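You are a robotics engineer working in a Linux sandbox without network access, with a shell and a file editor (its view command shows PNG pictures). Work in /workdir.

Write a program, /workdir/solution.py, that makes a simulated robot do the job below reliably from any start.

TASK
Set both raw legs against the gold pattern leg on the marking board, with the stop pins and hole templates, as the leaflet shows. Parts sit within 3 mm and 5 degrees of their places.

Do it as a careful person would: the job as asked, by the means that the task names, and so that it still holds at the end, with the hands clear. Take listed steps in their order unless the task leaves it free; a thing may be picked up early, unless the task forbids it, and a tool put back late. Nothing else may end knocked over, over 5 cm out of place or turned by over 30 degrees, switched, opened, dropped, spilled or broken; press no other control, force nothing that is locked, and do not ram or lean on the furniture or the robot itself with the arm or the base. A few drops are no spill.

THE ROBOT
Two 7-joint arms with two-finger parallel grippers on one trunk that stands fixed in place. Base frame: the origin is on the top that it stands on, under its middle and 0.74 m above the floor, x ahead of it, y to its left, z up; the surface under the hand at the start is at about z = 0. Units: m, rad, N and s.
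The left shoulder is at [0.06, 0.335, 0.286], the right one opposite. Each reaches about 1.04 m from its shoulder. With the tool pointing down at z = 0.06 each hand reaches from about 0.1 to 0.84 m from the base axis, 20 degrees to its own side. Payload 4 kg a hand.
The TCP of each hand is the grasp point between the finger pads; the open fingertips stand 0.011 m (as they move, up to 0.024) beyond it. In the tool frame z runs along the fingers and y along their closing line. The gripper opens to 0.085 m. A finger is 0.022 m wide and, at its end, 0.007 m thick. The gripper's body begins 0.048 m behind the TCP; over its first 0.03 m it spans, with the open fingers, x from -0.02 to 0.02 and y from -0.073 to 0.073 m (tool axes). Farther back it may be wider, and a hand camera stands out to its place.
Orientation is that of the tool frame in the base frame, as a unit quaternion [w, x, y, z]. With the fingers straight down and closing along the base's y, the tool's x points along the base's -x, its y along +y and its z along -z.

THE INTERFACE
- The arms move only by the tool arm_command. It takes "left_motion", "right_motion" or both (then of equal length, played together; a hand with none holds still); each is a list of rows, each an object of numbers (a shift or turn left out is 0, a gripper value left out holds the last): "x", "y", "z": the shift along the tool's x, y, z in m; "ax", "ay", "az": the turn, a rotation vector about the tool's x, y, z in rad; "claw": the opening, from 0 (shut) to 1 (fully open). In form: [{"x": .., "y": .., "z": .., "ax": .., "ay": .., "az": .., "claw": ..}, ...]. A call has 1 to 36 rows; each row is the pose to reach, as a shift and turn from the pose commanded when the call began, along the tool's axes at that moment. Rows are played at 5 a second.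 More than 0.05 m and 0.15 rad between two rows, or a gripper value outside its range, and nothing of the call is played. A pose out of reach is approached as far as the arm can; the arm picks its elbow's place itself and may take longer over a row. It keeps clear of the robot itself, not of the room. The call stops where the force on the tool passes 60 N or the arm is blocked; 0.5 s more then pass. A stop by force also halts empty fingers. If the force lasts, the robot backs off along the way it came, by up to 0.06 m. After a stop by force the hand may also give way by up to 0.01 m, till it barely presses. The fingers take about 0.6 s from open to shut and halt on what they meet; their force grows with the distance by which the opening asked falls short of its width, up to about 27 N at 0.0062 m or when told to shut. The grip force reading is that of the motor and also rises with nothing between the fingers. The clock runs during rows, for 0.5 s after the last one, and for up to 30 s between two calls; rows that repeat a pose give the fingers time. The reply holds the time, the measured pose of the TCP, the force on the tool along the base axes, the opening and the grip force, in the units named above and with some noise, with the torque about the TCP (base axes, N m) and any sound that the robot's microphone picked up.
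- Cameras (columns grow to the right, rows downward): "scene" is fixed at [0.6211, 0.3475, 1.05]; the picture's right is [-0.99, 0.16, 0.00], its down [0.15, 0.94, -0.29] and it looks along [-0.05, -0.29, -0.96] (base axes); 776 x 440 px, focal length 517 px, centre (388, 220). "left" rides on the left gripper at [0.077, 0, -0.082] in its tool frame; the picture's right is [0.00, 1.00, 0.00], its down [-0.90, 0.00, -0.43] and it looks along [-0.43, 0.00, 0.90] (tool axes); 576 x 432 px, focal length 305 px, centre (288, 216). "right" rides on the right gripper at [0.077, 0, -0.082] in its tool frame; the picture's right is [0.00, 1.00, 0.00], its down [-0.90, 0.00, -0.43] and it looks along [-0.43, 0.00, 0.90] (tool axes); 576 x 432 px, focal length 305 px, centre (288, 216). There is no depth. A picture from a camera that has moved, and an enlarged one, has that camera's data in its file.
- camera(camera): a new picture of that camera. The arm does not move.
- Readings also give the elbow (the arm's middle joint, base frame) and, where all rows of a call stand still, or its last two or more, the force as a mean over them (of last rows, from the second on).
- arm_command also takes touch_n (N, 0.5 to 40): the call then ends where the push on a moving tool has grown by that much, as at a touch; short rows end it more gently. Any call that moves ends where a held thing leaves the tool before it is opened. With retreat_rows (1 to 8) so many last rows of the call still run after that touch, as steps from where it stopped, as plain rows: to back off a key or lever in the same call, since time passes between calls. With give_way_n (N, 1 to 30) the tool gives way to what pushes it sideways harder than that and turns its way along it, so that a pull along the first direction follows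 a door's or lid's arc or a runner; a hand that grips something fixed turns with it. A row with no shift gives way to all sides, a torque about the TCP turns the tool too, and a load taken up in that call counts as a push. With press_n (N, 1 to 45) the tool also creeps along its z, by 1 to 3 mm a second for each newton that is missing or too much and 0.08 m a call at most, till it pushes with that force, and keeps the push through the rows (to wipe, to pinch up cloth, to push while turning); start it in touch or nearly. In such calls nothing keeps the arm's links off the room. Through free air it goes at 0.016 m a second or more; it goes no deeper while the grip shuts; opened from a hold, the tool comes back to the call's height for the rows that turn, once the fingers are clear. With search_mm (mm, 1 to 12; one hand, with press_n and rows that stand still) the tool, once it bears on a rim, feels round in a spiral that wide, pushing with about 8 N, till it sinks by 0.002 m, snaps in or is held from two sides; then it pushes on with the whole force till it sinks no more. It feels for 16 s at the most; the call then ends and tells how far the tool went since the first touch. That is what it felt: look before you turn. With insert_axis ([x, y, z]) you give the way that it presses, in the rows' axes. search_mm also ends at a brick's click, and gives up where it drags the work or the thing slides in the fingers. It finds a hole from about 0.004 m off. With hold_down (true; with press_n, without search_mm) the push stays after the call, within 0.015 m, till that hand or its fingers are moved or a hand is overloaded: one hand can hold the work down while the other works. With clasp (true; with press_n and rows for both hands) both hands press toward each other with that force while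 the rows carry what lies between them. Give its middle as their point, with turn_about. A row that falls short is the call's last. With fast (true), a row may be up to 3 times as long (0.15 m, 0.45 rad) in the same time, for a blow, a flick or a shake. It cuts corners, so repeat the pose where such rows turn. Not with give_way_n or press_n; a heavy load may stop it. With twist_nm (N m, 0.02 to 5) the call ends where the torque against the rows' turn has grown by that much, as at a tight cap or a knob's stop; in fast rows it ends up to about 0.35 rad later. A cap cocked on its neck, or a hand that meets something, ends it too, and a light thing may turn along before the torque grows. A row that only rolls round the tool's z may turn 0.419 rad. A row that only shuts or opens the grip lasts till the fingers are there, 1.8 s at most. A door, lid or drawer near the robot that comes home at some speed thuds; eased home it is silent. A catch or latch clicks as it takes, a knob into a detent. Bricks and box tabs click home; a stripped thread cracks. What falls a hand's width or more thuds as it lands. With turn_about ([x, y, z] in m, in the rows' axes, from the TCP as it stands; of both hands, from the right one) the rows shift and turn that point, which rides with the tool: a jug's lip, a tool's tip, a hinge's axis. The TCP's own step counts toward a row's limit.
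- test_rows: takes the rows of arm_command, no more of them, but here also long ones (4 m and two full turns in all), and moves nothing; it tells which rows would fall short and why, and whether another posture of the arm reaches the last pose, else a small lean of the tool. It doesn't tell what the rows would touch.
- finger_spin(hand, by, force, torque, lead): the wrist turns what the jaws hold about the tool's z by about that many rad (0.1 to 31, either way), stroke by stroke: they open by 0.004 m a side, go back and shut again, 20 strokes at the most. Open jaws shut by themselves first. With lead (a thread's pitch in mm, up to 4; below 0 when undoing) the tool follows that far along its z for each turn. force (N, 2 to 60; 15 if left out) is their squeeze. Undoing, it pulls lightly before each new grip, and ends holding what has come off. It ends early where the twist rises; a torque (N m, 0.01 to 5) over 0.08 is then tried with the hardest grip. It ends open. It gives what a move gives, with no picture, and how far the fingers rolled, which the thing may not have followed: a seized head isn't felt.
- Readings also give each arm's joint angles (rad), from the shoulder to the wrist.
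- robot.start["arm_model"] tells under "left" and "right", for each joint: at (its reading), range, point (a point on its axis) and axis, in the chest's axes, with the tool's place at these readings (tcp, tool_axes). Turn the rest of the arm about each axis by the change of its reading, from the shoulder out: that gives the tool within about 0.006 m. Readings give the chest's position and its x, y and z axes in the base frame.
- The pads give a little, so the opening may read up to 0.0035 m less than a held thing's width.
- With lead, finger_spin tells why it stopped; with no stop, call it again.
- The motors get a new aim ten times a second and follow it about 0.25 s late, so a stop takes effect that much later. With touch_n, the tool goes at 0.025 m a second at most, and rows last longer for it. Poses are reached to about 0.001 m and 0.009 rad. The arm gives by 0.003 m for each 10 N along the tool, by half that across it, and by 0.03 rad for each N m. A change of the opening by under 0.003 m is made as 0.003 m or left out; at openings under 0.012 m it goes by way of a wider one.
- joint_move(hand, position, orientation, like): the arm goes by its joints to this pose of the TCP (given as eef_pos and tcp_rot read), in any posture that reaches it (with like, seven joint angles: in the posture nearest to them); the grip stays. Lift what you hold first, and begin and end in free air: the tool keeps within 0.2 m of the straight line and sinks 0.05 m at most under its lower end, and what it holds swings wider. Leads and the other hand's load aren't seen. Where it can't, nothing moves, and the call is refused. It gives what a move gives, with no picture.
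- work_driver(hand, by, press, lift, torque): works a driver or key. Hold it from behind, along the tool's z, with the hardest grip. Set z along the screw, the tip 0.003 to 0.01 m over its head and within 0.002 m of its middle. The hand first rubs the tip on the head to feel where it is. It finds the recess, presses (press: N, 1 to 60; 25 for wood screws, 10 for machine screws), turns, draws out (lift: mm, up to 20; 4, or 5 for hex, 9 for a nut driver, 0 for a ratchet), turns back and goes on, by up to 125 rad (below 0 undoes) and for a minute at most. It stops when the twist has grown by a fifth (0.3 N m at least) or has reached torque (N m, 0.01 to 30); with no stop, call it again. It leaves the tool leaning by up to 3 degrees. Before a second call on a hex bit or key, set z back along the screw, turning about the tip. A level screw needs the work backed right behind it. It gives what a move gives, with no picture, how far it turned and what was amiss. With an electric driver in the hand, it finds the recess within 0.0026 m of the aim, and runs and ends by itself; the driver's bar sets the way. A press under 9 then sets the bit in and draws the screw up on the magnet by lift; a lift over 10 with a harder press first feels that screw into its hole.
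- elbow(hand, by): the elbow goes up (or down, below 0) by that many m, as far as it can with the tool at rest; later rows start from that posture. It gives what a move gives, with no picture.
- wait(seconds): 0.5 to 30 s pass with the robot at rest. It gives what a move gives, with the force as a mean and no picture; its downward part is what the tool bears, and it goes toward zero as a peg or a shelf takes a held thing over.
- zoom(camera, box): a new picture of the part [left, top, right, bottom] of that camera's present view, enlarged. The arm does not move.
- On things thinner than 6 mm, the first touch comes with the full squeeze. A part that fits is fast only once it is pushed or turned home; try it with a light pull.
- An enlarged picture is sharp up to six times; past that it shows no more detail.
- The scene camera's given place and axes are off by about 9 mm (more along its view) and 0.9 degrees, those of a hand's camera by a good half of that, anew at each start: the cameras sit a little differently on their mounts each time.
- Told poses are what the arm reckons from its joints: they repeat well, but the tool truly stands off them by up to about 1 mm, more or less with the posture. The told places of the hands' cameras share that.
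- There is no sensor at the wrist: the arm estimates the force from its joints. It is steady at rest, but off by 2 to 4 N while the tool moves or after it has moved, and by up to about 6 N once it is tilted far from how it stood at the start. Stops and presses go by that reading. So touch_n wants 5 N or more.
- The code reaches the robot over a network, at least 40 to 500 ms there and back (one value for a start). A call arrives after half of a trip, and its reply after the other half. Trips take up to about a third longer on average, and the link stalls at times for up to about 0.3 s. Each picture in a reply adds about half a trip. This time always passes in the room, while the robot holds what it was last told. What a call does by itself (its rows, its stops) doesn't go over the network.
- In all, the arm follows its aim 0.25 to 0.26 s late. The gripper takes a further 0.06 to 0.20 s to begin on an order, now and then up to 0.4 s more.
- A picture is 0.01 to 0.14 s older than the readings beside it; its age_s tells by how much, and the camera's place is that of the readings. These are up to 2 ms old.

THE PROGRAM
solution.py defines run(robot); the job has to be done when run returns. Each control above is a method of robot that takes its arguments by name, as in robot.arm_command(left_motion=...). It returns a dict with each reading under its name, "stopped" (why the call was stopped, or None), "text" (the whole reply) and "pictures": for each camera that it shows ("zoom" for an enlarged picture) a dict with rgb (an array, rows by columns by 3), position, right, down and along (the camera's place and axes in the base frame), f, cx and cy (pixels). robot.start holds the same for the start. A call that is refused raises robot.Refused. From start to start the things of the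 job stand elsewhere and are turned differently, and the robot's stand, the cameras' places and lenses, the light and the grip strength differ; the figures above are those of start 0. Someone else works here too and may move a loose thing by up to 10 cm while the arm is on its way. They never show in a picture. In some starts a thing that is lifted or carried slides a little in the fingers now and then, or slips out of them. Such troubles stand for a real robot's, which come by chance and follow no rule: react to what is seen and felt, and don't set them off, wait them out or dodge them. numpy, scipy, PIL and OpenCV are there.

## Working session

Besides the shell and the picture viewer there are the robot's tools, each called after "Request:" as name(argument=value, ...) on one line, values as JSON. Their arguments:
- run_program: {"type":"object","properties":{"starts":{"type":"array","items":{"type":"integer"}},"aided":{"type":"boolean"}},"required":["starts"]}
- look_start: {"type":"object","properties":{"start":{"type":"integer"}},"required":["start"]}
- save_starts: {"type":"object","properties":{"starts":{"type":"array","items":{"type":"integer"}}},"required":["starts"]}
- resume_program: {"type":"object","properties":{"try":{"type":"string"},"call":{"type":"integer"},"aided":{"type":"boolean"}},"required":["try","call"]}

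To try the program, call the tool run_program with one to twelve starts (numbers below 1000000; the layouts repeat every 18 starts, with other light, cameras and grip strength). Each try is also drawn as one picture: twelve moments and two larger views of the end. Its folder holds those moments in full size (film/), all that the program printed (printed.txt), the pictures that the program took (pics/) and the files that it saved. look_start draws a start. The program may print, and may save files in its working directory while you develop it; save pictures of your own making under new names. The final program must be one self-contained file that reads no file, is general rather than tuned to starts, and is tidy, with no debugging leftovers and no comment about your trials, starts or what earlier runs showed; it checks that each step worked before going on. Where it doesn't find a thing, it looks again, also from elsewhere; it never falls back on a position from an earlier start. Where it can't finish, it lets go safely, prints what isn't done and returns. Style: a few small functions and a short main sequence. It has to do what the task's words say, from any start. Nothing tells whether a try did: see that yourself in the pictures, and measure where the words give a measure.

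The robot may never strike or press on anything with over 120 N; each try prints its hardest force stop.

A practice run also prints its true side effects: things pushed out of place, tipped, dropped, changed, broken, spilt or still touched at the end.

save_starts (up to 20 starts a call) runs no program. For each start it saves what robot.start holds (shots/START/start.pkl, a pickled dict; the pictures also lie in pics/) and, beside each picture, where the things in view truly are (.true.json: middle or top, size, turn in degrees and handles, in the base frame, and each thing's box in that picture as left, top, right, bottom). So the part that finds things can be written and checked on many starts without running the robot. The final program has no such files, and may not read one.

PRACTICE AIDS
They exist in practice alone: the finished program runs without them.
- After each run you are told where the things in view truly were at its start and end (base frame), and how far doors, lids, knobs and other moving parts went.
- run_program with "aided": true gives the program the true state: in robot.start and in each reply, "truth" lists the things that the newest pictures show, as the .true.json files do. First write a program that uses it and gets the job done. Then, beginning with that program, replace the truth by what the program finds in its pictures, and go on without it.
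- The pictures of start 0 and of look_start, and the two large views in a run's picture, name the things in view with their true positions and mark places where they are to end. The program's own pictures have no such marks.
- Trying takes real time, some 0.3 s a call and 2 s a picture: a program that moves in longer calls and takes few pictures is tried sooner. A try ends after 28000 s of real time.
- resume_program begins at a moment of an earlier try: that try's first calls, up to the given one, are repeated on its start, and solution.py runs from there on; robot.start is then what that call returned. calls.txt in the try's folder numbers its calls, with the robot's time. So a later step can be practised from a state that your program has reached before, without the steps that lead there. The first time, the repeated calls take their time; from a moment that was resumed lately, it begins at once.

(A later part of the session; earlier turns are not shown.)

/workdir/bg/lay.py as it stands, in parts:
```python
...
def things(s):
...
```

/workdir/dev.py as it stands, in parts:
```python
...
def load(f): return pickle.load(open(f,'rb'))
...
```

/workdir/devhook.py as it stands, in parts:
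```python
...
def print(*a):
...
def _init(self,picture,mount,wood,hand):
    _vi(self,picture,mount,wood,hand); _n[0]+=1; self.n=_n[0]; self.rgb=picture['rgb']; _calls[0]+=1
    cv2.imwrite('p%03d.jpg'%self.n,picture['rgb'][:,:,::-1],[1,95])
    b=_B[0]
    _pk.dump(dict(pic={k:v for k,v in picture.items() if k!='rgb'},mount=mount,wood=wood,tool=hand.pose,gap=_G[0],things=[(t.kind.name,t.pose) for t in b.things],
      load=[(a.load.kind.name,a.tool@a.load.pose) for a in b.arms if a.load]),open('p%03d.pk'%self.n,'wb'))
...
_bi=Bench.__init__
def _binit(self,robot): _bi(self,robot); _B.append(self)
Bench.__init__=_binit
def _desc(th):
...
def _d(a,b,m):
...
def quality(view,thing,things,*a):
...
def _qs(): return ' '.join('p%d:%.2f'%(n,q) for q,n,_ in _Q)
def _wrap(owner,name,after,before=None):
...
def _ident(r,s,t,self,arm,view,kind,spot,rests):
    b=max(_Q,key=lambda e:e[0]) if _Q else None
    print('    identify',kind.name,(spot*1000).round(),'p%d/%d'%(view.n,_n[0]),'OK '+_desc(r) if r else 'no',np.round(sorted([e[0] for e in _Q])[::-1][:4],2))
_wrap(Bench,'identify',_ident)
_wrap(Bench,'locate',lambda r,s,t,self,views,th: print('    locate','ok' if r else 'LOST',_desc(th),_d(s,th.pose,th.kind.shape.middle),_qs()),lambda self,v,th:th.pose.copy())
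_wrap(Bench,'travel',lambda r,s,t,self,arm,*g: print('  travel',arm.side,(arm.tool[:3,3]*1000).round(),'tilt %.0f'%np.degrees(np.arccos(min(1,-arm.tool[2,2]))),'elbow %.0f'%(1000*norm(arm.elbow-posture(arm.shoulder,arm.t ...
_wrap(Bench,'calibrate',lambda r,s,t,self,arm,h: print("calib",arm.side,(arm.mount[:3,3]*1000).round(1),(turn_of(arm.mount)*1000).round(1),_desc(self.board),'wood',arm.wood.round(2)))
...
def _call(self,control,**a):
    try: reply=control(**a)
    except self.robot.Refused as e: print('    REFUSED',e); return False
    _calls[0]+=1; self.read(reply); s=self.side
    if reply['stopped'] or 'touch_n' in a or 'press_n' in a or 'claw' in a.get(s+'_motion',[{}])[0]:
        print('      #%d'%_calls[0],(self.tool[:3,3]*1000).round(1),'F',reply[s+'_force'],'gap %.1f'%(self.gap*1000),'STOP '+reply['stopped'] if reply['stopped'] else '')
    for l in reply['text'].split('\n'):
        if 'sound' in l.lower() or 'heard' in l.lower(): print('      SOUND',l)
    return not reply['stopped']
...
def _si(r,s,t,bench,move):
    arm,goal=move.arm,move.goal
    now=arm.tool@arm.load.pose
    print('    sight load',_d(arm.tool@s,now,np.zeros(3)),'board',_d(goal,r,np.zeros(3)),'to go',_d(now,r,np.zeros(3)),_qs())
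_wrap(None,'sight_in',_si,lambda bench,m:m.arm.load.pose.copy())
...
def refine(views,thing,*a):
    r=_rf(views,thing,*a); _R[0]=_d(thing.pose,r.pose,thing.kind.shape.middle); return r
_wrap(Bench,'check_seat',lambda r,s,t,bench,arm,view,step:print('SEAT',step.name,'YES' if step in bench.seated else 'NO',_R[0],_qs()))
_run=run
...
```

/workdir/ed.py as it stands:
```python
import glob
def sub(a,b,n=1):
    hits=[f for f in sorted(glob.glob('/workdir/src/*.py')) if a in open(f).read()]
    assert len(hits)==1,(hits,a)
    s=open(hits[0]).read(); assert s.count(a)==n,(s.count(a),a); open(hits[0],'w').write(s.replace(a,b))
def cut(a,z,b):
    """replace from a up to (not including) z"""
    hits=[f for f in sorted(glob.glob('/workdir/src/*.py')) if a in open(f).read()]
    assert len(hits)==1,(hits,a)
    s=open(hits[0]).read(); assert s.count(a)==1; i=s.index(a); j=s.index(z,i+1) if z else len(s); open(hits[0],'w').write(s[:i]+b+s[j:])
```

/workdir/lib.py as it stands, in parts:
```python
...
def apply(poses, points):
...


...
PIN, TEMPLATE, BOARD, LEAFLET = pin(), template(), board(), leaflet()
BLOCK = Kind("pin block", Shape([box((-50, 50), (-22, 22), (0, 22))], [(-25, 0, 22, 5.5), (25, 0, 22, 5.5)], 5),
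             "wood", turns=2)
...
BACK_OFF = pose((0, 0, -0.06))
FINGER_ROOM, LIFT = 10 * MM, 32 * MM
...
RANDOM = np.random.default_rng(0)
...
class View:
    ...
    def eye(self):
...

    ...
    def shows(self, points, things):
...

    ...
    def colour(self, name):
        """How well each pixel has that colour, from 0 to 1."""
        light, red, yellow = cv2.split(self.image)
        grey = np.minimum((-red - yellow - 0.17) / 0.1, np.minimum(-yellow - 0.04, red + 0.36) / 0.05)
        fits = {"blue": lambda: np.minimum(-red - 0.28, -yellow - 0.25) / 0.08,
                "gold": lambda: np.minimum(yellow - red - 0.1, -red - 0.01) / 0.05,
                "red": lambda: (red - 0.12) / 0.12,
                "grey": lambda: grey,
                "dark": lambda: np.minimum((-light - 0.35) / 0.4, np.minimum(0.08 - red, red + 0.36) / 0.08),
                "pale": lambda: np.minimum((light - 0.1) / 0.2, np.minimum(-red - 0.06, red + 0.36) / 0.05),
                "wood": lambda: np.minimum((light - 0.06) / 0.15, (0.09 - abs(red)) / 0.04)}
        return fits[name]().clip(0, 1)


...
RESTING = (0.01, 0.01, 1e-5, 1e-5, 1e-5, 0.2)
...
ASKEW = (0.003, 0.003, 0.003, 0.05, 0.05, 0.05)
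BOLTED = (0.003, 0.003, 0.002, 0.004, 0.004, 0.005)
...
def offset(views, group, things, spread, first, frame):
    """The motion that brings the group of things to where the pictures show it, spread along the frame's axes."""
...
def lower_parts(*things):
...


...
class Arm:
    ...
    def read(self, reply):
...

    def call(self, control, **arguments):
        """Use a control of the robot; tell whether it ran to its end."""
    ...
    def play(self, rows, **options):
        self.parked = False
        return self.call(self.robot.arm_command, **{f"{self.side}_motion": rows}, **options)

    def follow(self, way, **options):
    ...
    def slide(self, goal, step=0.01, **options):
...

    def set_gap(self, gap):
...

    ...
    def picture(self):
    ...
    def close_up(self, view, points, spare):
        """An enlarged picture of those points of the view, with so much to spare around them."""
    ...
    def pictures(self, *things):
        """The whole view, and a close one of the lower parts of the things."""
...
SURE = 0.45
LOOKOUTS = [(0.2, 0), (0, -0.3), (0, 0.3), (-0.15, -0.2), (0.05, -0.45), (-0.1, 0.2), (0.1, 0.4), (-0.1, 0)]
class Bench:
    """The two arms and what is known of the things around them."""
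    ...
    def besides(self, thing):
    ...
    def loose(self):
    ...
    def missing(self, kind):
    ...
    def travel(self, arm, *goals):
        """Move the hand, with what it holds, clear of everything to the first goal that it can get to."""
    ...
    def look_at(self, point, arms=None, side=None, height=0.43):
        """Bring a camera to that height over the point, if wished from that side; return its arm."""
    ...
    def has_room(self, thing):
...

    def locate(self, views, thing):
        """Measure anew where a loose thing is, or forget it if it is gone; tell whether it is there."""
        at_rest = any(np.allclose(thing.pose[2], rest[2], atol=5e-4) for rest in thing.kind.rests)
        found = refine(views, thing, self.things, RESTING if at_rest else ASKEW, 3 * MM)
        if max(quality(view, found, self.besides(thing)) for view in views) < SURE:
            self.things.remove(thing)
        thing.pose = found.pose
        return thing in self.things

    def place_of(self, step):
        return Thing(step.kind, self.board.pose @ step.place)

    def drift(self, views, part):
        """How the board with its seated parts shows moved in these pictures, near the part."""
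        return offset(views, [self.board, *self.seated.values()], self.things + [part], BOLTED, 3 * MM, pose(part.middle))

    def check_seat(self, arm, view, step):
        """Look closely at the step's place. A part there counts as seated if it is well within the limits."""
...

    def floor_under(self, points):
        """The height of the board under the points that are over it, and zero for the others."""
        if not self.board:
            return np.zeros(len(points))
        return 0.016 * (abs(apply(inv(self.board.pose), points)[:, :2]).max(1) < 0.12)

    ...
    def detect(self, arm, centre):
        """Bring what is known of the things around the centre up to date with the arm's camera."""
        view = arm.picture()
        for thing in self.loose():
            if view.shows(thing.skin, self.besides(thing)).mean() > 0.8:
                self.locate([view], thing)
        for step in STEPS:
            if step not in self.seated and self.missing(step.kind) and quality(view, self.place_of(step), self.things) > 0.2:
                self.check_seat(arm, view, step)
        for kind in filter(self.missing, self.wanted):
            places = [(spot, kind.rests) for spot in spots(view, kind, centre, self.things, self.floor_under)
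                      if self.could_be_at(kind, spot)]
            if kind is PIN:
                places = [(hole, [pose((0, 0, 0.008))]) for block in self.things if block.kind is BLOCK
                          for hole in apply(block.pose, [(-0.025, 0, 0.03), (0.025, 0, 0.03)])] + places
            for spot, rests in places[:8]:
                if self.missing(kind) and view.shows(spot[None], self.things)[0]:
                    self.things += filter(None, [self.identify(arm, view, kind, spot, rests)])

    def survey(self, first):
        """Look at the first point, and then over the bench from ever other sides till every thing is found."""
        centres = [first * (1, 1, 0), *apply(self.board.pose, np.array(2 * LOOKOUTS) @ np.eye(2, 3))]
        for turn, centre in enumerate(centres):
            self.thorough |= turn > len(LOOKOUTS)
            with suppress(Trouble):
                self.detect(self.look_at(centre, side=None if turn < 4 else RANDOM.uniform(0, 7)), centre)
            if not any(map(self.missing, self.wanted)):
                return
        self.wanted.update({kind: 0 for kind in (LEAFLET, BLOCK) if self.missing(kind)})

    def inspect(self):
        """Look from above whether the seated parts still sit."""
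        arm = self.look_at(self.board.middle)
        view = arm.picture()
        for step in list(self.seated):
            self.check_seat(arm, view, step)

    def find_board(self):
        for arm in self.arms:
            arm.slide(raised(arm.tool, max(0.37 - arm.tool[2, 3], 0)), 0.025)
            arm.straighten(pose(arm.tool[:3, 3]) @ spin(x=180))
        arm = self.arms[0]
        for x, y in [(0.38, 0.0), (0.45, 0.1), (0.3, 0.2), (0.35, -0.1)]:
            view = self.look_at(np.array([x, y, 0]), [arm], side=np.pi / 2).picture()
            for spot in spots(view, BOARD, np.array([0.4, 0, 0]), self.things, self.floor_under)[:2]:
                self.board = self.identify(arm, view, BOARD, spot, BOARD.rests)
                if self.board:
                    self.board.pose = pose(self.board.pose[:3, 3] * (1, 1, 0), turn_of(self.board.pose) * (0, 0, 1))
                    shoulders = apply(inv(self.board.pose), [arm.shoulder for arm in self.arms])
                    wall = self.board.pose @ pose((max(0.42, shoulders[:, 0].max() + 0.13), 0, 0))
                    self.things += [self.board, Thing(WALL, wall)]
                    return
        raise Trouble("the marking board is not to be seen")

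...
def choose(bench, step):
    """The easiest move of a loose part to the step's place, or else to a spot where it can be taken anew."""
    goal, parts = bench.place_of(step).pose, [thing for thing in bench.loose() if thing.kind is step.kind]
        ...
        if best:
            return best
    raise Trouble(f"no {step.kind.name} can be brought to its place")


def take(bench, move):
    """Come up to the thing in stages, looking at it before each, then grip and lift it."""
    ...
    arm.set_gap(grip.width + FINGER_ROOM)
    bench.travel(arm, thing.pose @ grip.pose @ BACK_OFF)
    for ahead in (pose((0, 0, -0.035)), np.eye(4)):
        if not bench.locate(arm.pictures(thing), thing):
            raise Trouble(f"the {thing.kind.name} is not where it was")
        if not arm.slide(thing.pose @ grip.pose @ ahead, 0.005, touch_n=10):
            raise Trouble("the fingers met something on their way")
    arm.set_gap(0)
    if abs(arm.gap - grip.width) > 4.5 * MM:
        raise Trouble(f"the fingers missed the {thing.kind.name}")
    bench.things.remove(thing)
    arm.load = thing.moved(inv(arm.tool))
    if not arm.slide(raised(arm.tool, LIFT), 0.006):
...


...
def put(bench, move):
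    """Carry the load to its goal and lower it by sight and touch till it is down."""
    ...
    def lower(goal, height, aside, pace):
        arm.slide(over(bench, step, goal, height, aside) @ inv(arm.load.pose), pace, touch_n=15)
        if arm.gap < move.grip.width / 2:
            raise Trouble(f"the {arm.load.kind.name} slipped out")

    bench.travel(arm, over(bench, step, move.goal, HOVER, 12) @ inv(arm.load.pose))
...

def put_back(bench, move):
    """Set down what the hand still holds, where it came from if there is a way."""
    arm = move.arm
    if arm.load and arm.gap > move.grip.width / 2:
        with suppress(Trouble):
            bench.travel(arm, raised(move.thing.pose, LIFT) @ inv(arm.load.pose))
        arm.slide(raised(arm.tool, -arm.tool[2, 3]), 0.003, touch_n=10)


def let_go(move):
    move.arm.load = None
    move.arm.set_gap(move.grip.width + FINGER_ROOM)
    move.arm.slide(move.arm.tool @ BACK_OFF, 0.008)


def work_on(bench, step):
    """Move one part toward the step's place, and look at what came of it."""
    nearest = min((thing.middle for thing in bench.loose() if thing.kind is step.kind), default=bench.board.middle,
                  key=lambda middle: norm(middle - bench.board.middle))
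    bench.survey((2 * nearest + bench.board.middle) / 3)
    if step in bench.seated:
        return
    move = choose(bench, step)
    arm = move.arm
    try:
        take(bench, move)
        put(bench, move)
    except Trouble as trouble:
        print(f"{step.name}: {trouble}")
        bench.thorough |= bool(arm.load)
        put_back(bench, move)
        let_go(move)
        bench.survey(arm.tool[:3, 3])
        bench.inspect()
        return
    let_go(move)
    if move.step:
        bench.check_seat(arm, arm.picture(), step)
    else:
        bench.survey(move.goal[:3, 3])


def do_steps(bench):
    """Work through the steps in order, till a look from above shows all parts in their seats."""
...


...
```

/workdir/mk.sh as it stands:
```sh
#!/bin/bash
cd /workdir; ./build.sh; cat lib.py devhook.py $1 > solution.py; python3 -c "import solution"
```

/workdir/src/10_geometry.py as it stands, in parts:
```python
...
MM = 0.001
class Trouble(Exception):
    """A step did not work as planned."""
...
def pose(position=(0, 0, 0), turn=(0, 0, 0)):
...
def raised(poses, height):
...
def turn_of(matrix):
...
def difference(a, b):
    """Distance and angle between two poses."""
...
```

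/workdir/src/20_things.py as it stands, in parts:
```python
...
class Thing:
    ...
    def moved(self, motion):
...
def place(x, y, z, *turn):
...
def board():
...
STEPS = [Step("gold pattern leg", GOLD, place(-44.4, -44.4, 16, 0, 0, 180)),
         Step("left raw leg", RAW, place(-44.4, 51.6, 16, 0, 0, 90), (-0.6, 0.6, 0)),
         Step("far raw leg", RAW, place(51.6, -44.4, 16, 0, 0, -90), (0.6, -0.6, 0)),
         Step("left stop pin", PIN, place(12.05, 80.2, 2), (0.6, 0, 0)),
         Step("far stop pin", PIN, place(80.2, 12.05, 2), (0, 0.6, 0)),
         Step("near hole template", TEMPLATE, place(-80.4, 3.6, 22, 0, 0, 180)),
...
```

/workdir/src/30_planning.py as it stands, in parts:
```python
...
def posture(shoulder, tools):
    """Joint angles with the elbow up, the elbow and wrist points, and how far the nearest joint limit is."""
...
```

```bash
cd /workdir && cat > e10.py <<'EOF'
from ed import *
sub('''"dark": lambda: np.minimum((-light - 0.35) / 0.4, np.minimum(0.08 - red, red + 0.36) / 0.08),''',
'''"dark": lambda: np.minimum(np.minimum(-light / 4 - red - yellow - 0.2, 2 * red + 0.72) / 0.12, (0.25 - light) / 0.3),''')
# arm
sub('''        self.parked = False
        return self.call(self.robot.arm_command, **{f"{self.side}_motion": rows}, **options)
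''','''        self.parked, gap = False, self.gap
        arrived = self.call(self.robot.arm_command, **{f"{self.side}_motion": rows}, **options)
        if self.load and self.gap < max(gap, 0.008) - 4 * MM:
            name, self.load = self.load.kind.name, None
            raise Trouble(f"the {name} slipped out of the fingers")
        return arrived
''')
cut('    def locate(self','    def place_of(','''    def locate(self, views, thing):
        """Measure anew where a loose thing is; tell whether it shows there."""
        at_rest = any(np.allclose(thing.pose[2], rest[2], atol=5e-4) for rest in thing.kind.rests)
        found = refine(views, thing, self.things, RESTING if at_rest else ASKEW, 3 * MM)
        seen = max(quality(view, found, self.besides(thing)) for view in views) > SURE
        if seen:
            thing.pose = found.pose
        return seen

''')
cut('    def drift(self','    def floor_under(','''    def drift(self, views, part, without=None):
        """How the board with its seated parts shows moved in these pictures, near the part."""
        group = [self.board] + [thing for thing in self.seated.values() if thing is not without]
        return offset(views, group, self.besides(without) + [part], BOLTED, 3 * MM, pose(part.middle))

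    def sight_seat(self, arm, view, step):
        """The part that a close look shows at or near the step's place, or None, and whether it sits well."""
        part, known = self.place_of(step), self.seated.get(step)
        views = [view, arm.close_up(view, lower_parts(part), 0.012)]
        drift = self.drift(views, part, known)
        found = refine(views, part.moved(drift), self.besides(known), ASKEW, 3 * MM)
        if max(quality(view, found, self.besides(known)) for view in views) < SURE:
            return None, False
        found = found.moved(inv(drift))
        near = norm((found.middle - part.middle) * (1, 1, 0.35)) < 2.5 * MM
        return found, near and difference(found.pose, part.pose)[1] < np.radians(4)

    def seat(self, step):
        self.seated[step] = self.place_of(step)
        self.things.append(self.seated[step])

''')
sub('''            if view.shows(thing.skin, self.besides(thing)).mean() > 0.8:
                self.locate([view], thing)
''','''            if (view.shows(thing.skin, self.besides(thing)).mean() > 0.8 and not self.locate([view], thing)
                    and not self.locate([arm.close_up(view, thing.skin, 0.012)], thing)):
                self.things.remove(thing)
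''')
sub('''                self.check_seat(arm, view, step)
        for kind''','''                part, sits = self.sight_seat(arm, view, step)
                if sits:
                    self.seat(step)
                elif part and self.has_room(part):
                    self.things.append(part)
        for kind''')
sub("side=None if turn < 4 else RANDOM.uniform(0, 7))","side=RANDOM.uniform(0, 7) if turn > 3 or self.thorough else None)")
cut('    def inspect(self','    def find_board(','''    def inspect(self):
        """Look at the seated parts, from all sides if need be, and forget those that never show in their seats."""
        doubtful = list(self.seated)
        for side in (None, *RANDOM.uniform(0, 7) + np.pi * np.array([0, 1, 0.5, 1.5])):
            if doubtful:
                with suppress(Trouble):
                    arm = self.look_at(self.board.middle, side=side)
                    view = arm.picture()
                    doubtful = [step for step in doubtful if not self.sight_seat(arm, view, step)[1]]
        for step in doubtful:
            self.things.remove(self.seated.pop(step))
            self.thorough = True

''')
cut('    for ahead in (pose((0, 0, -0.035))','    arm.set_gap(0)','''    for ahead in (pose((0, 0, -0.035)), np.eye(4)):
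        if not bench.locate(arm.pictures(thing), thing):
            raise Trouble(f"the {thing.kind.name} is not where it was")
        aim = thing.pose @ grip.pose @ ahead
        if not arm.slide(aim, 0.005, touch_n=10) and difference(arm.tool, aim)[0] > 3 * MM:
            raise Trouble("the fingers met something on their way")
''')
sub('''    bench.things.remove(thing)
    arm.load = thing''','''    arm.load = thing''')
sub('''    bench.travel(arm, thing.pose @ grip.pose @ BACK_OFF)
''','''    bench.travel(arm, thing.pose @ grip.pose @ BACK_OFF)
    bench.things.remove(thing)
''')
sub('''        if arm.gap < move.grip.width / 2:
            raise Trouble(f"the {arm.load.kind.name} slipped out")
''','')
cut('def put_back(','def do_steps(','''def put_back(bench, move):
    """Set down what the hand still holds, where it came from if there is a way."""
    arm = move.arm
    with suppress(Trouble):
        if arm.load:
            bench.travel(arm, raised(move.thing.pose, LIFT) @ inv(arm.load.pose))
    with suppress(Trouble):
        if arm.load:
            arm.slide(raised(arm.tool, -arm.tool[2, 3]), 0.003, touch_n=10)


def let_go(move):
    move.arm.load = None
    move.arm.set_gap(move.grip.width + FINGER_ROOM)
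    move.arm.slide(move.arm.tool @ BACK_OFF, 0.008)


def carry_out(bench, move):
    """Take the part, put it down and see what came of it."""
    arm = move.arm
    try:
        take(bench, move)
        put(bench, move)
    except Trouble as trouble:
        print(f"Trying again: {trouble}")
        bench.thorough = True
        put_back(bench, move)
        let_go(move)
        spot = arm.tool[:3, 3]
        bench.inspect()
        bench.survey(spot)
        return
    let_go(move)
    if not move.step:
        bench.survey(move.goal[:3, 3])
        return
    bench.seat(move.step)
    if not bench.sight_seat(arm, arm.picture(), move.step)[1]:
        bench.inspect()


def work_on(bench, step):
    """Look where the parts are now, and move one toward the step's place."""
    nearest = min((thing.middle for thing in bench.loose() if thing.kind is step.kind), default=bench.board.middle,
                  key=lambda middle: norm(middle - bench.board.middle))
    bench.survey((2 * nearest + bench.board.middle) / 3)
    if step not in bench.seated:
        carry_out(bench, choose(bench, step))


''')
sub('''    raise Trouble(f"no {step.kind.name} can be brought to its place")''','''    bench.things = [thing for thing in bench.things if thing not in parts]
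    raise Trouble(f"no {step.kind.name} can be brought to its place")''')
sub('''            print(f"{step.name}: {trouble}")''','''            print(f"Trying again: {trouble}")''')
EOF
python3 e10.py; python3 - <<'EOF'
s=open('/workdir/devhook.py').read()
s=s.replace("def _binit(self,robot): _bi(self,robot); _B.append(self)","""_T=[None]
class _Rob:
    def __init__(s,r): s.r=r
    def __getattr__(s,n):
        f=getattr(s.r,n)
        if n not in ('camera','zoom'): return f
        def g(**k):
            r=f(**k); _T[0]=r.get('truth') or _T[0]; return r
        return g
def _binit(self,robot): _bi(self,_Rob(robot)); _B.append(self)
def _tru(th):
    T=_T[0]; T=T.get('things',[]) if isinstance(T,dict) else T
    c=[t for t in T or [] if t['name']==th.kind.name and 'centre' in t]
    if not c: return ''
    t=min(c,key=lambda t:norm(t['centre']-th.middle)); e=(th.middle-t['centre'])*1000
    return '[%s err %s y%.0f t%.0f]'%('TRUE' if norm(e)<9 else 'FALSE',e.round(0),t.get('yaw',0),t.get('tilt',0))""")
s=s.replace("things=[(t.kind.name,t.pose) for t in b.things],","truth=_T[0],things=[(t.kind.name,t.pose) for t in b.things],")
s=s.replace("'OK '+_desc(r) if r else 'no'","'OK '+_desc(r)+_tru(r) if r else 'no'")
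s=s.replace("_d(s,th.pose,th.kind.shape.middle),_qs())","_d(s,th.pose,th.kind.shape.middle),_qs(),_tru(th))")
s=s.replace("'t',arm.last['time'],","'j',np.round(arm.last[arm.side+'_joint angles'],1),'t',arm.last['time'],")
s=s.replace("_wrap(Bench,'check_seat',lambda r,s,t,bench,arm,view,step:print('SEAT',step.name,'YES' if step in bench.seated else 'NO',_R[0],_qs()))","_wrap(Bench,'sight_seat',lambda r,s,t,bench,arm,view,step:print('SEAT',step.name,'YES' if r[1] else 'NO',_R[0],_qs()))")
s=s.replace("'to go',_d(now,r,np.zeros(3)),_qs())","'to go',_d(now,r,np.zeros(3)),_qs(),_tru(Thing(arm.load.kind,now)))")
s=s.replace("    _calls[0]+=1; self.read(reply); s=self.side\n","""    was=self.tool; _calls[0]+=1; self.read(reply); s=self.side
    if s+'_motion' in a:
        r=a[s+'_motion'][-1]; aim=was@pose([r.get(k,0) for k in 'xyz'],[r.get(k,0) for k in ('ax','ay','az')]); d=difference(aim,self.tool)
        if not reply['stopped'] and (d[0]>0.006 or d[1]>0.04): print('      SHORT #%d'%_calls[0],np.round(d,3),'j',reply[s+'_joint angles'],'model',posture(self.shoulder,aim[None])[0][0].round(2),reply['text'][:200].replace('\\n',' '))
""")
open('/workdir/devhook.py','w').write(s)
EOF
cat > drop.py <<'EOF'

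# ==== fault injection (practice only)
_DR=np.random.default_rng(int(_time.time())); _dropped=set(); _cur=[None]
_co=carry_out
def carry_out(bench,move): _cur[0]=next(s for s in STEPS if s not in bench.seated); _co(bench,move)
_tv=Bench.travel; _inj=[False]
def _travel(self,arm,*g):
    _inj[0]=bool(arm.load) and _cur[0] not in _dropped and _DR.random()<_P.get(arm.load.kind.name,0)
    try: return _tv(self,arm,*g)
    finally: _inj[0]=False
Bench.travel=_travel
_fo=Arm.follow
def _follow(self,way,**o):
    if not _inj[0]: return _fo(self,way,**o)
    _inj[0]=False; _dropped.add(_cur[0]); k=int(len(way)*_DR.random()**0.6)
    if k>6: _fo(self,way[:k-5])
    part=way[max(k-5,0):k+2]; steps=inv(self.tool)@part
    rows=[dict(zip(("x","y","z","ax","ay","az"),map(float,np.r_[s[:3,3],turn_of(s)]))) for s in steps]
    for r in rows[-3:]: r['claw']=(self.gap+0.006)/0.085
    print('INJECT drop',self.load.kind.name,(self.load.moved(part[-1]).middle*1000).round(),k,len(way))
    self.play(rows); self.play([{'claw':0.0}]*3); return False
Arm.follow=_follow
_P={'gold pattern leg':0.7,'raw leg':0.7,'stop pin':0.9,'hole template':0.8}
EOF
./mk.sh none.py; cat v/b.txt | cut -c1-100 | awk '/FAIL|^   /{print;next}{n++; m[$(NF-2)]++} END{print n; for(k in m)print k,m[k]}'
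```

```text
    k=do(b,st,lambda *a: out.append(' '.join(map(str,a))))
    try: m=choose(b,st)
           ~~~~~~^^^^^^
    options = [move for part in parts for move in islice(moves(bench.arms, part, goal, bench.besides
                                                  ~~~~~~^^^^^^^^^^^^^^^^^^^^^^^^^^^^^^^^^^^^^^^^^^^^
    taking = np.array([grip_costs(arm, kind, thing.pose, things) for arm in arms]) + own
                       ~~~~~~~~~~^^^^^^^^^^^^^^^^^^^^^^^^^^^^^^^
    lever = norm((apply(tools, (0, 0, 0.012)) - apply(at, kind.shape.balance))[..., 0, :2], axis=-1)
                  ~~~~~^^^^^^^^^^^^^^^^^^^^^^
    return np.asarray(points) @ poses[..., :3, :3].swapaxes(-1, -2) + poses[..., None, :3, 3]
           ~~~~~~~~~~~~~~~~~~~~~~~~~~~~~~~~~~~~~~~~~~~~~~~~~~~~~~~~~^~~~~~~~~~~~~~~~~~~~~~~~~
14
41, 1
recent 1
1082, 1
50, 1
504, 1
532, 1
shapes 1
33, 1
1 1
2 4
3 1
```

```bash
cd /workdir && cat > e11.py <<'EOF'
from ed import *
sub("return np.asarray(points) @ poses","return np.atleast_2d(points) @ poses")
cut('    def survey(self','    def inspect(','''    def survey(self, first):
        """Look at the first point, and then over the bench from ever other sides till every thing is found."""
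        centres = [first * (1, 1, 0)] * (3 if self.thorough else 1)
        for turn, centre in enumerate([*centres, *apply(self.board.pose, np.array(2 * LOOKOUTS) @ np.eye(2, 3))]):
            self.thorough |= turn > len(LOOKOUTS)
            with suppress(Trouble):
                side = 2.4 * turn if turn > (0 if self.thorough else 3) else None
                self.detect(self.look_at(centre, side=side), centre)
            if not any(map(self.missing, self.wanted)):
                break
        self.wanted.update({kind: 0 for kind in (LEAFLET, BLOCK) if self.missing(kind)})
        self.thorough = True

''')
sub('''            self.things.remove(self.seated.pop(step))
            self.thorough = True
''','''            self.things.remove(self.seated.pop(step))
''')
sub('''        bench.thorough = True
        put_back''','''        put_back''')
sub("        bench.survey(move.goal[:3, 3])\n","        bench.things.append(Thing(move.thing.kind, move.goal))\n")
EOF
python3 e11.py; ./mk.sh none.py;  cp lib.py bg/; cd bg;  export OMP_NUM_THREADS=1 OPENBLAS_NUM_THREADS=1; (timeout 280 python3 -u tfall.py 3 200 [0,1,2] > v/a.txt 2>&1 & timeout 280 python3 -u tfall.py 4 200 [3,4,3,4,5,6] > v/b.txt 2>&1; wait); cat v/a.txt v/b.txt | cut -c1-100 | awk '/FAIL|^   /{print;next}{n++; m[$(NF-2)]++} END{print n; for(k in m)print k,m[k]}'
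```

```text
L5 left raw leg         rest 1 at [ -3. 388.  48.] moves 0 t 1 FAIL 
   left raw leg         NONE t 1
   left raw leg         detour left  cost 51.6 tilt 20/20 w16 way (26, 57, 57) t 1.4
   left raw leg         detour left  cost 48.0 tilt 20/20 w16 way (39, 53, 79) t 5.0
   left raw leg         detour right cost 48.1 tilt 15/75 w16 way (26, 44, 38) t 1.5
   left raw leg         direct left  cost 6.6 tilt 15/15 w16 way (36, 47, 52) t 0.3
L0 far raw leg          rest 2 at [116. 396.  48.] moves 0 t 0 FAIL 
   far raw leg          NONE t 0
   gold pattern leg     detour right cost 47.7 tilt 20/20 w16 way (27, 54, 57) t 0.9
   gold pattern leg     detour right cost 48.7 tilt 0/0 w16 way (44, 56, 50) t 2.7
   gold pattern leg     detour left  cost 33.0 tilt 45/45 w16 way (30, 35, 39) t 1.6
   gold pattern leg     direct left  cost 4.7 tilt 0/0 w16 way (28, 47, 43) t 0.1
L17 far stop pin         rest 1 at [ -65. -139.    8.] moves 0 t 0 FAIL 
   far stop pin         NONE t 0
L9 far stop pin         rest 1 at [14. 35. 24.] moves 0 t 0 FAIL 
   far stop pin         NONE t 0
L13 left stop pin        rest 1 at [-59.  45.  27.] moves 0 t 0 FAIL 
   left stop pin        NONE t 0
L12 far stop pin         rest 1 at [-29. -49.  27.] moves 0 t 0 FAIL 
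   far stop pin         NONE t 0
L10 far stop pin         rest 1 at [35. 32. 24.] moves 0 t 0 FAIL 
   far stop pin         NONE t 0
   near hole template   detour left  cost 55.0 tilt 15/15 w41 way (33, 51, 52) t 0.9
   near hole template   detour right cost 39.3 tilt 0/0 w41 way (14, 31, 14) t 0.7
   near hole template   detour left  cost 24.8 tilt 45/45 w41 way (20, 42, 19) t 0.7
   near hole template   direct left  cost 4.5 tilt 0/0 w41 way (13, 54, 31) t 0.1
L1 near hole template   rest 1 at [ -13. -254.    9.] moves 0 t 0 FAIL 
   near hole template   NONE t 0
L17 near hole template   rest 2 at [-143. -203.    9.] moves 0 t 0 FAIL 
   near hole template   NONE t 0
   near hole template   detour left  cost 43.2 tilt 0/0 w41 way (7, 30, 9) t 0.8
   near hole template   detour left  cost 42.8 tilt 15/15 w41 way (55, 54, 74) t 0.9
   near hole template   detour left  cost 27.0 tilt 45/45 w41 way (48, 49, 68) t 0.8
   near hole template   direct right cost 4.8 tilt 15/15 w41 way (33, 54, 45) t 0.4
   near hole template   detour left  cost 58.7 tilt 15/15 w41 way (39, 46, 62) t 0.9
   near hole template   detour right cost 42.4 tilt 60/30 w41 way (18, 40, 16) t 0.7
   near hole template   detour right cost 38.5 tilt 0/0 w41 way (8, 30, 9) t 0.7
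   near hole template   detour left  cost 25.1 tilt 30/60 w41 way (40, 51, 60) t 1.2
   near hole template   direct left  cost 4.3 tilt 0/0 w41 way (30, 54, 36) t 0.2
   near hole template   detour right cost 46.4 tilt 45/45 w41 way (52, 43, 63) t 2.7
   near hole template   detour right cost 38.2 tilt 0/0 w41 way (8, 30, 8) t 0.6
   near hole template   detour right cost 25.5 tilt 45/45 w41 way (21, 43, 22) t 0.7
   near hole template   direct left  cost 4.9 tilt 0/0 w41 way (47, 54, 61) t 0.8
L15 far stop pin         rest 1 at [64. 30. 24.] moves 0 t 0 FAIL 
   far stop pin         NONE t 0
   right hole template  detour right cost 65.6 tilt 15/15 w18 way (11, 57, 23) t 0.6
   right hole template  detour right cost 46.5 tilt 30/30 w41 way (61, 55, 88) t 1.6
   right hole template  detour left  cost 37.8 tilt 45/45 w41 way (36, 42, 42) t 0.7
   right hole template  direct right cost 15.0 tilt 30/60 w41 way (42, 53, 55) t 0.6
   right hole template  detour right cost 57.6 tilt 0/0 w41 way (15, 56, 20) t 0.5
   right hole template  detour right cost 56.2 tilt 0/0 w41 way (20, 52, 31) t 1.5
   right hole template  detour left  cost 44.7 tilt 15/75 w18 way (49, 82, 84) t 1.0
   right hole template  detour left  cost 21.3 tilt 45/45 w18 way (16, 29, 15) t 0.6
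   right hole template  direct left  cost 4.4 tilt 15/15 w41 way (21, 54, 29) t 0.3
   right hole template  detour right cost 47.3 tilt 15/15 w41 way (18, 31, 16) t 0.9
   right hole template  detour right cost 41.0 tilt 45/45 w41 way (14, 42, 14) t 0.7
   right hole template  detour right cost 26.0 tilt 45/45 w41 way (21, 43, 24) t 0.7
   right hole template  detour left  cost 19.5 tilt 0/0 w41 way (10, 32, 15) t 9.3
   right hole template  direct left  cost 4.9 tilt 0/0 w41 way (21, 54, 26) t 0.1
   near hole template   detour right cost 46.0 tilt 0/0 w41 way (21, 48, 21) t 0.8
   near hole template   detour right cost 47.4 tilt 60/30 w41 way (18, 43, 29) t 0.7
   near hole template   detour left  cost 24.9 tilt 45/45 w41 way (49, 63, 64) t 1.2
   near hole template   direct left  cost 4.1 tilt 0/0 w41 way (26, 54, 32) t 0.2
L11 right hole template  rest 1 at [-100. -196.    9.] moves 0 t 0 FAIL 
   right hole template  NONE t 0
L1 far stop pin         rest 1 at [63. 23. 24.] moves 0 t 0 FAIL 
   far stop pin         NONE t 0
   near hole template   detour left  cost 55.8 tilt 0/0 w41 way (30, 31, 19) t 0.8
   near hole template   detour left  cost 44.2 tilt 45/45 w41 way (21, 42, 24) t 0.8
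   near hole template   detour right cost 26.2 tilt 45/45 w41 way (23, 42, 36) t 1.0
   near hole template   direct right cost 4.7 tilt 0/0 w41 way (54, 54, 67) t 1.5
243
1 34
2 172
3 26
4 8
5 3
```

```bash
cd /workdir && ls && wc -l src/*.py && cat mk.sh build.sh
```

```text
aik.py
base.py
bg
build.sh
col.py
colstat.py
dev.py
devhook.py
dims.py
dims2.py
drop.py
e1.py
e10.py
e11.py
e2.py
e3.py
e4.py
e5.py
e6.py
e7.py
e8.py
e9.py
ed.py
exp_ik.py
exp_ik2.py
exp_survey.py
kin.py
lay.py
lg.sh
lib.py
meas.py
mk.sh
mont.py
none.py
o1.py
o2.py
o3.py
o4.py
o5.py
pics
runs
sh.py
sheet.py
shots
solution.py
src
src_ctx2
src_ctx3
start0
t.py
t1.py
t2.py
t3.py
t4.py
t5.py
t6.py
t7.py
t8.py
tfall.py
tplan.py
v
vfail.py
x7.npy
x7b.npy
  146 src/10_geometry.py
  149 src/20_things.py
  256 src/30_planning.py
  219 src/40_vision.py
   90 src/50_arm.py
  223 src/60_bench.py
  164 src/70_job.py
 1247 total
#!/bin/bash
cd /workdir; ./build.sh; cat lib.py devhook.py $1 > solution.py; python3 -c "import solution"
#!/bin/bash
cd /workdir; cat src/*.py > lib.py
```

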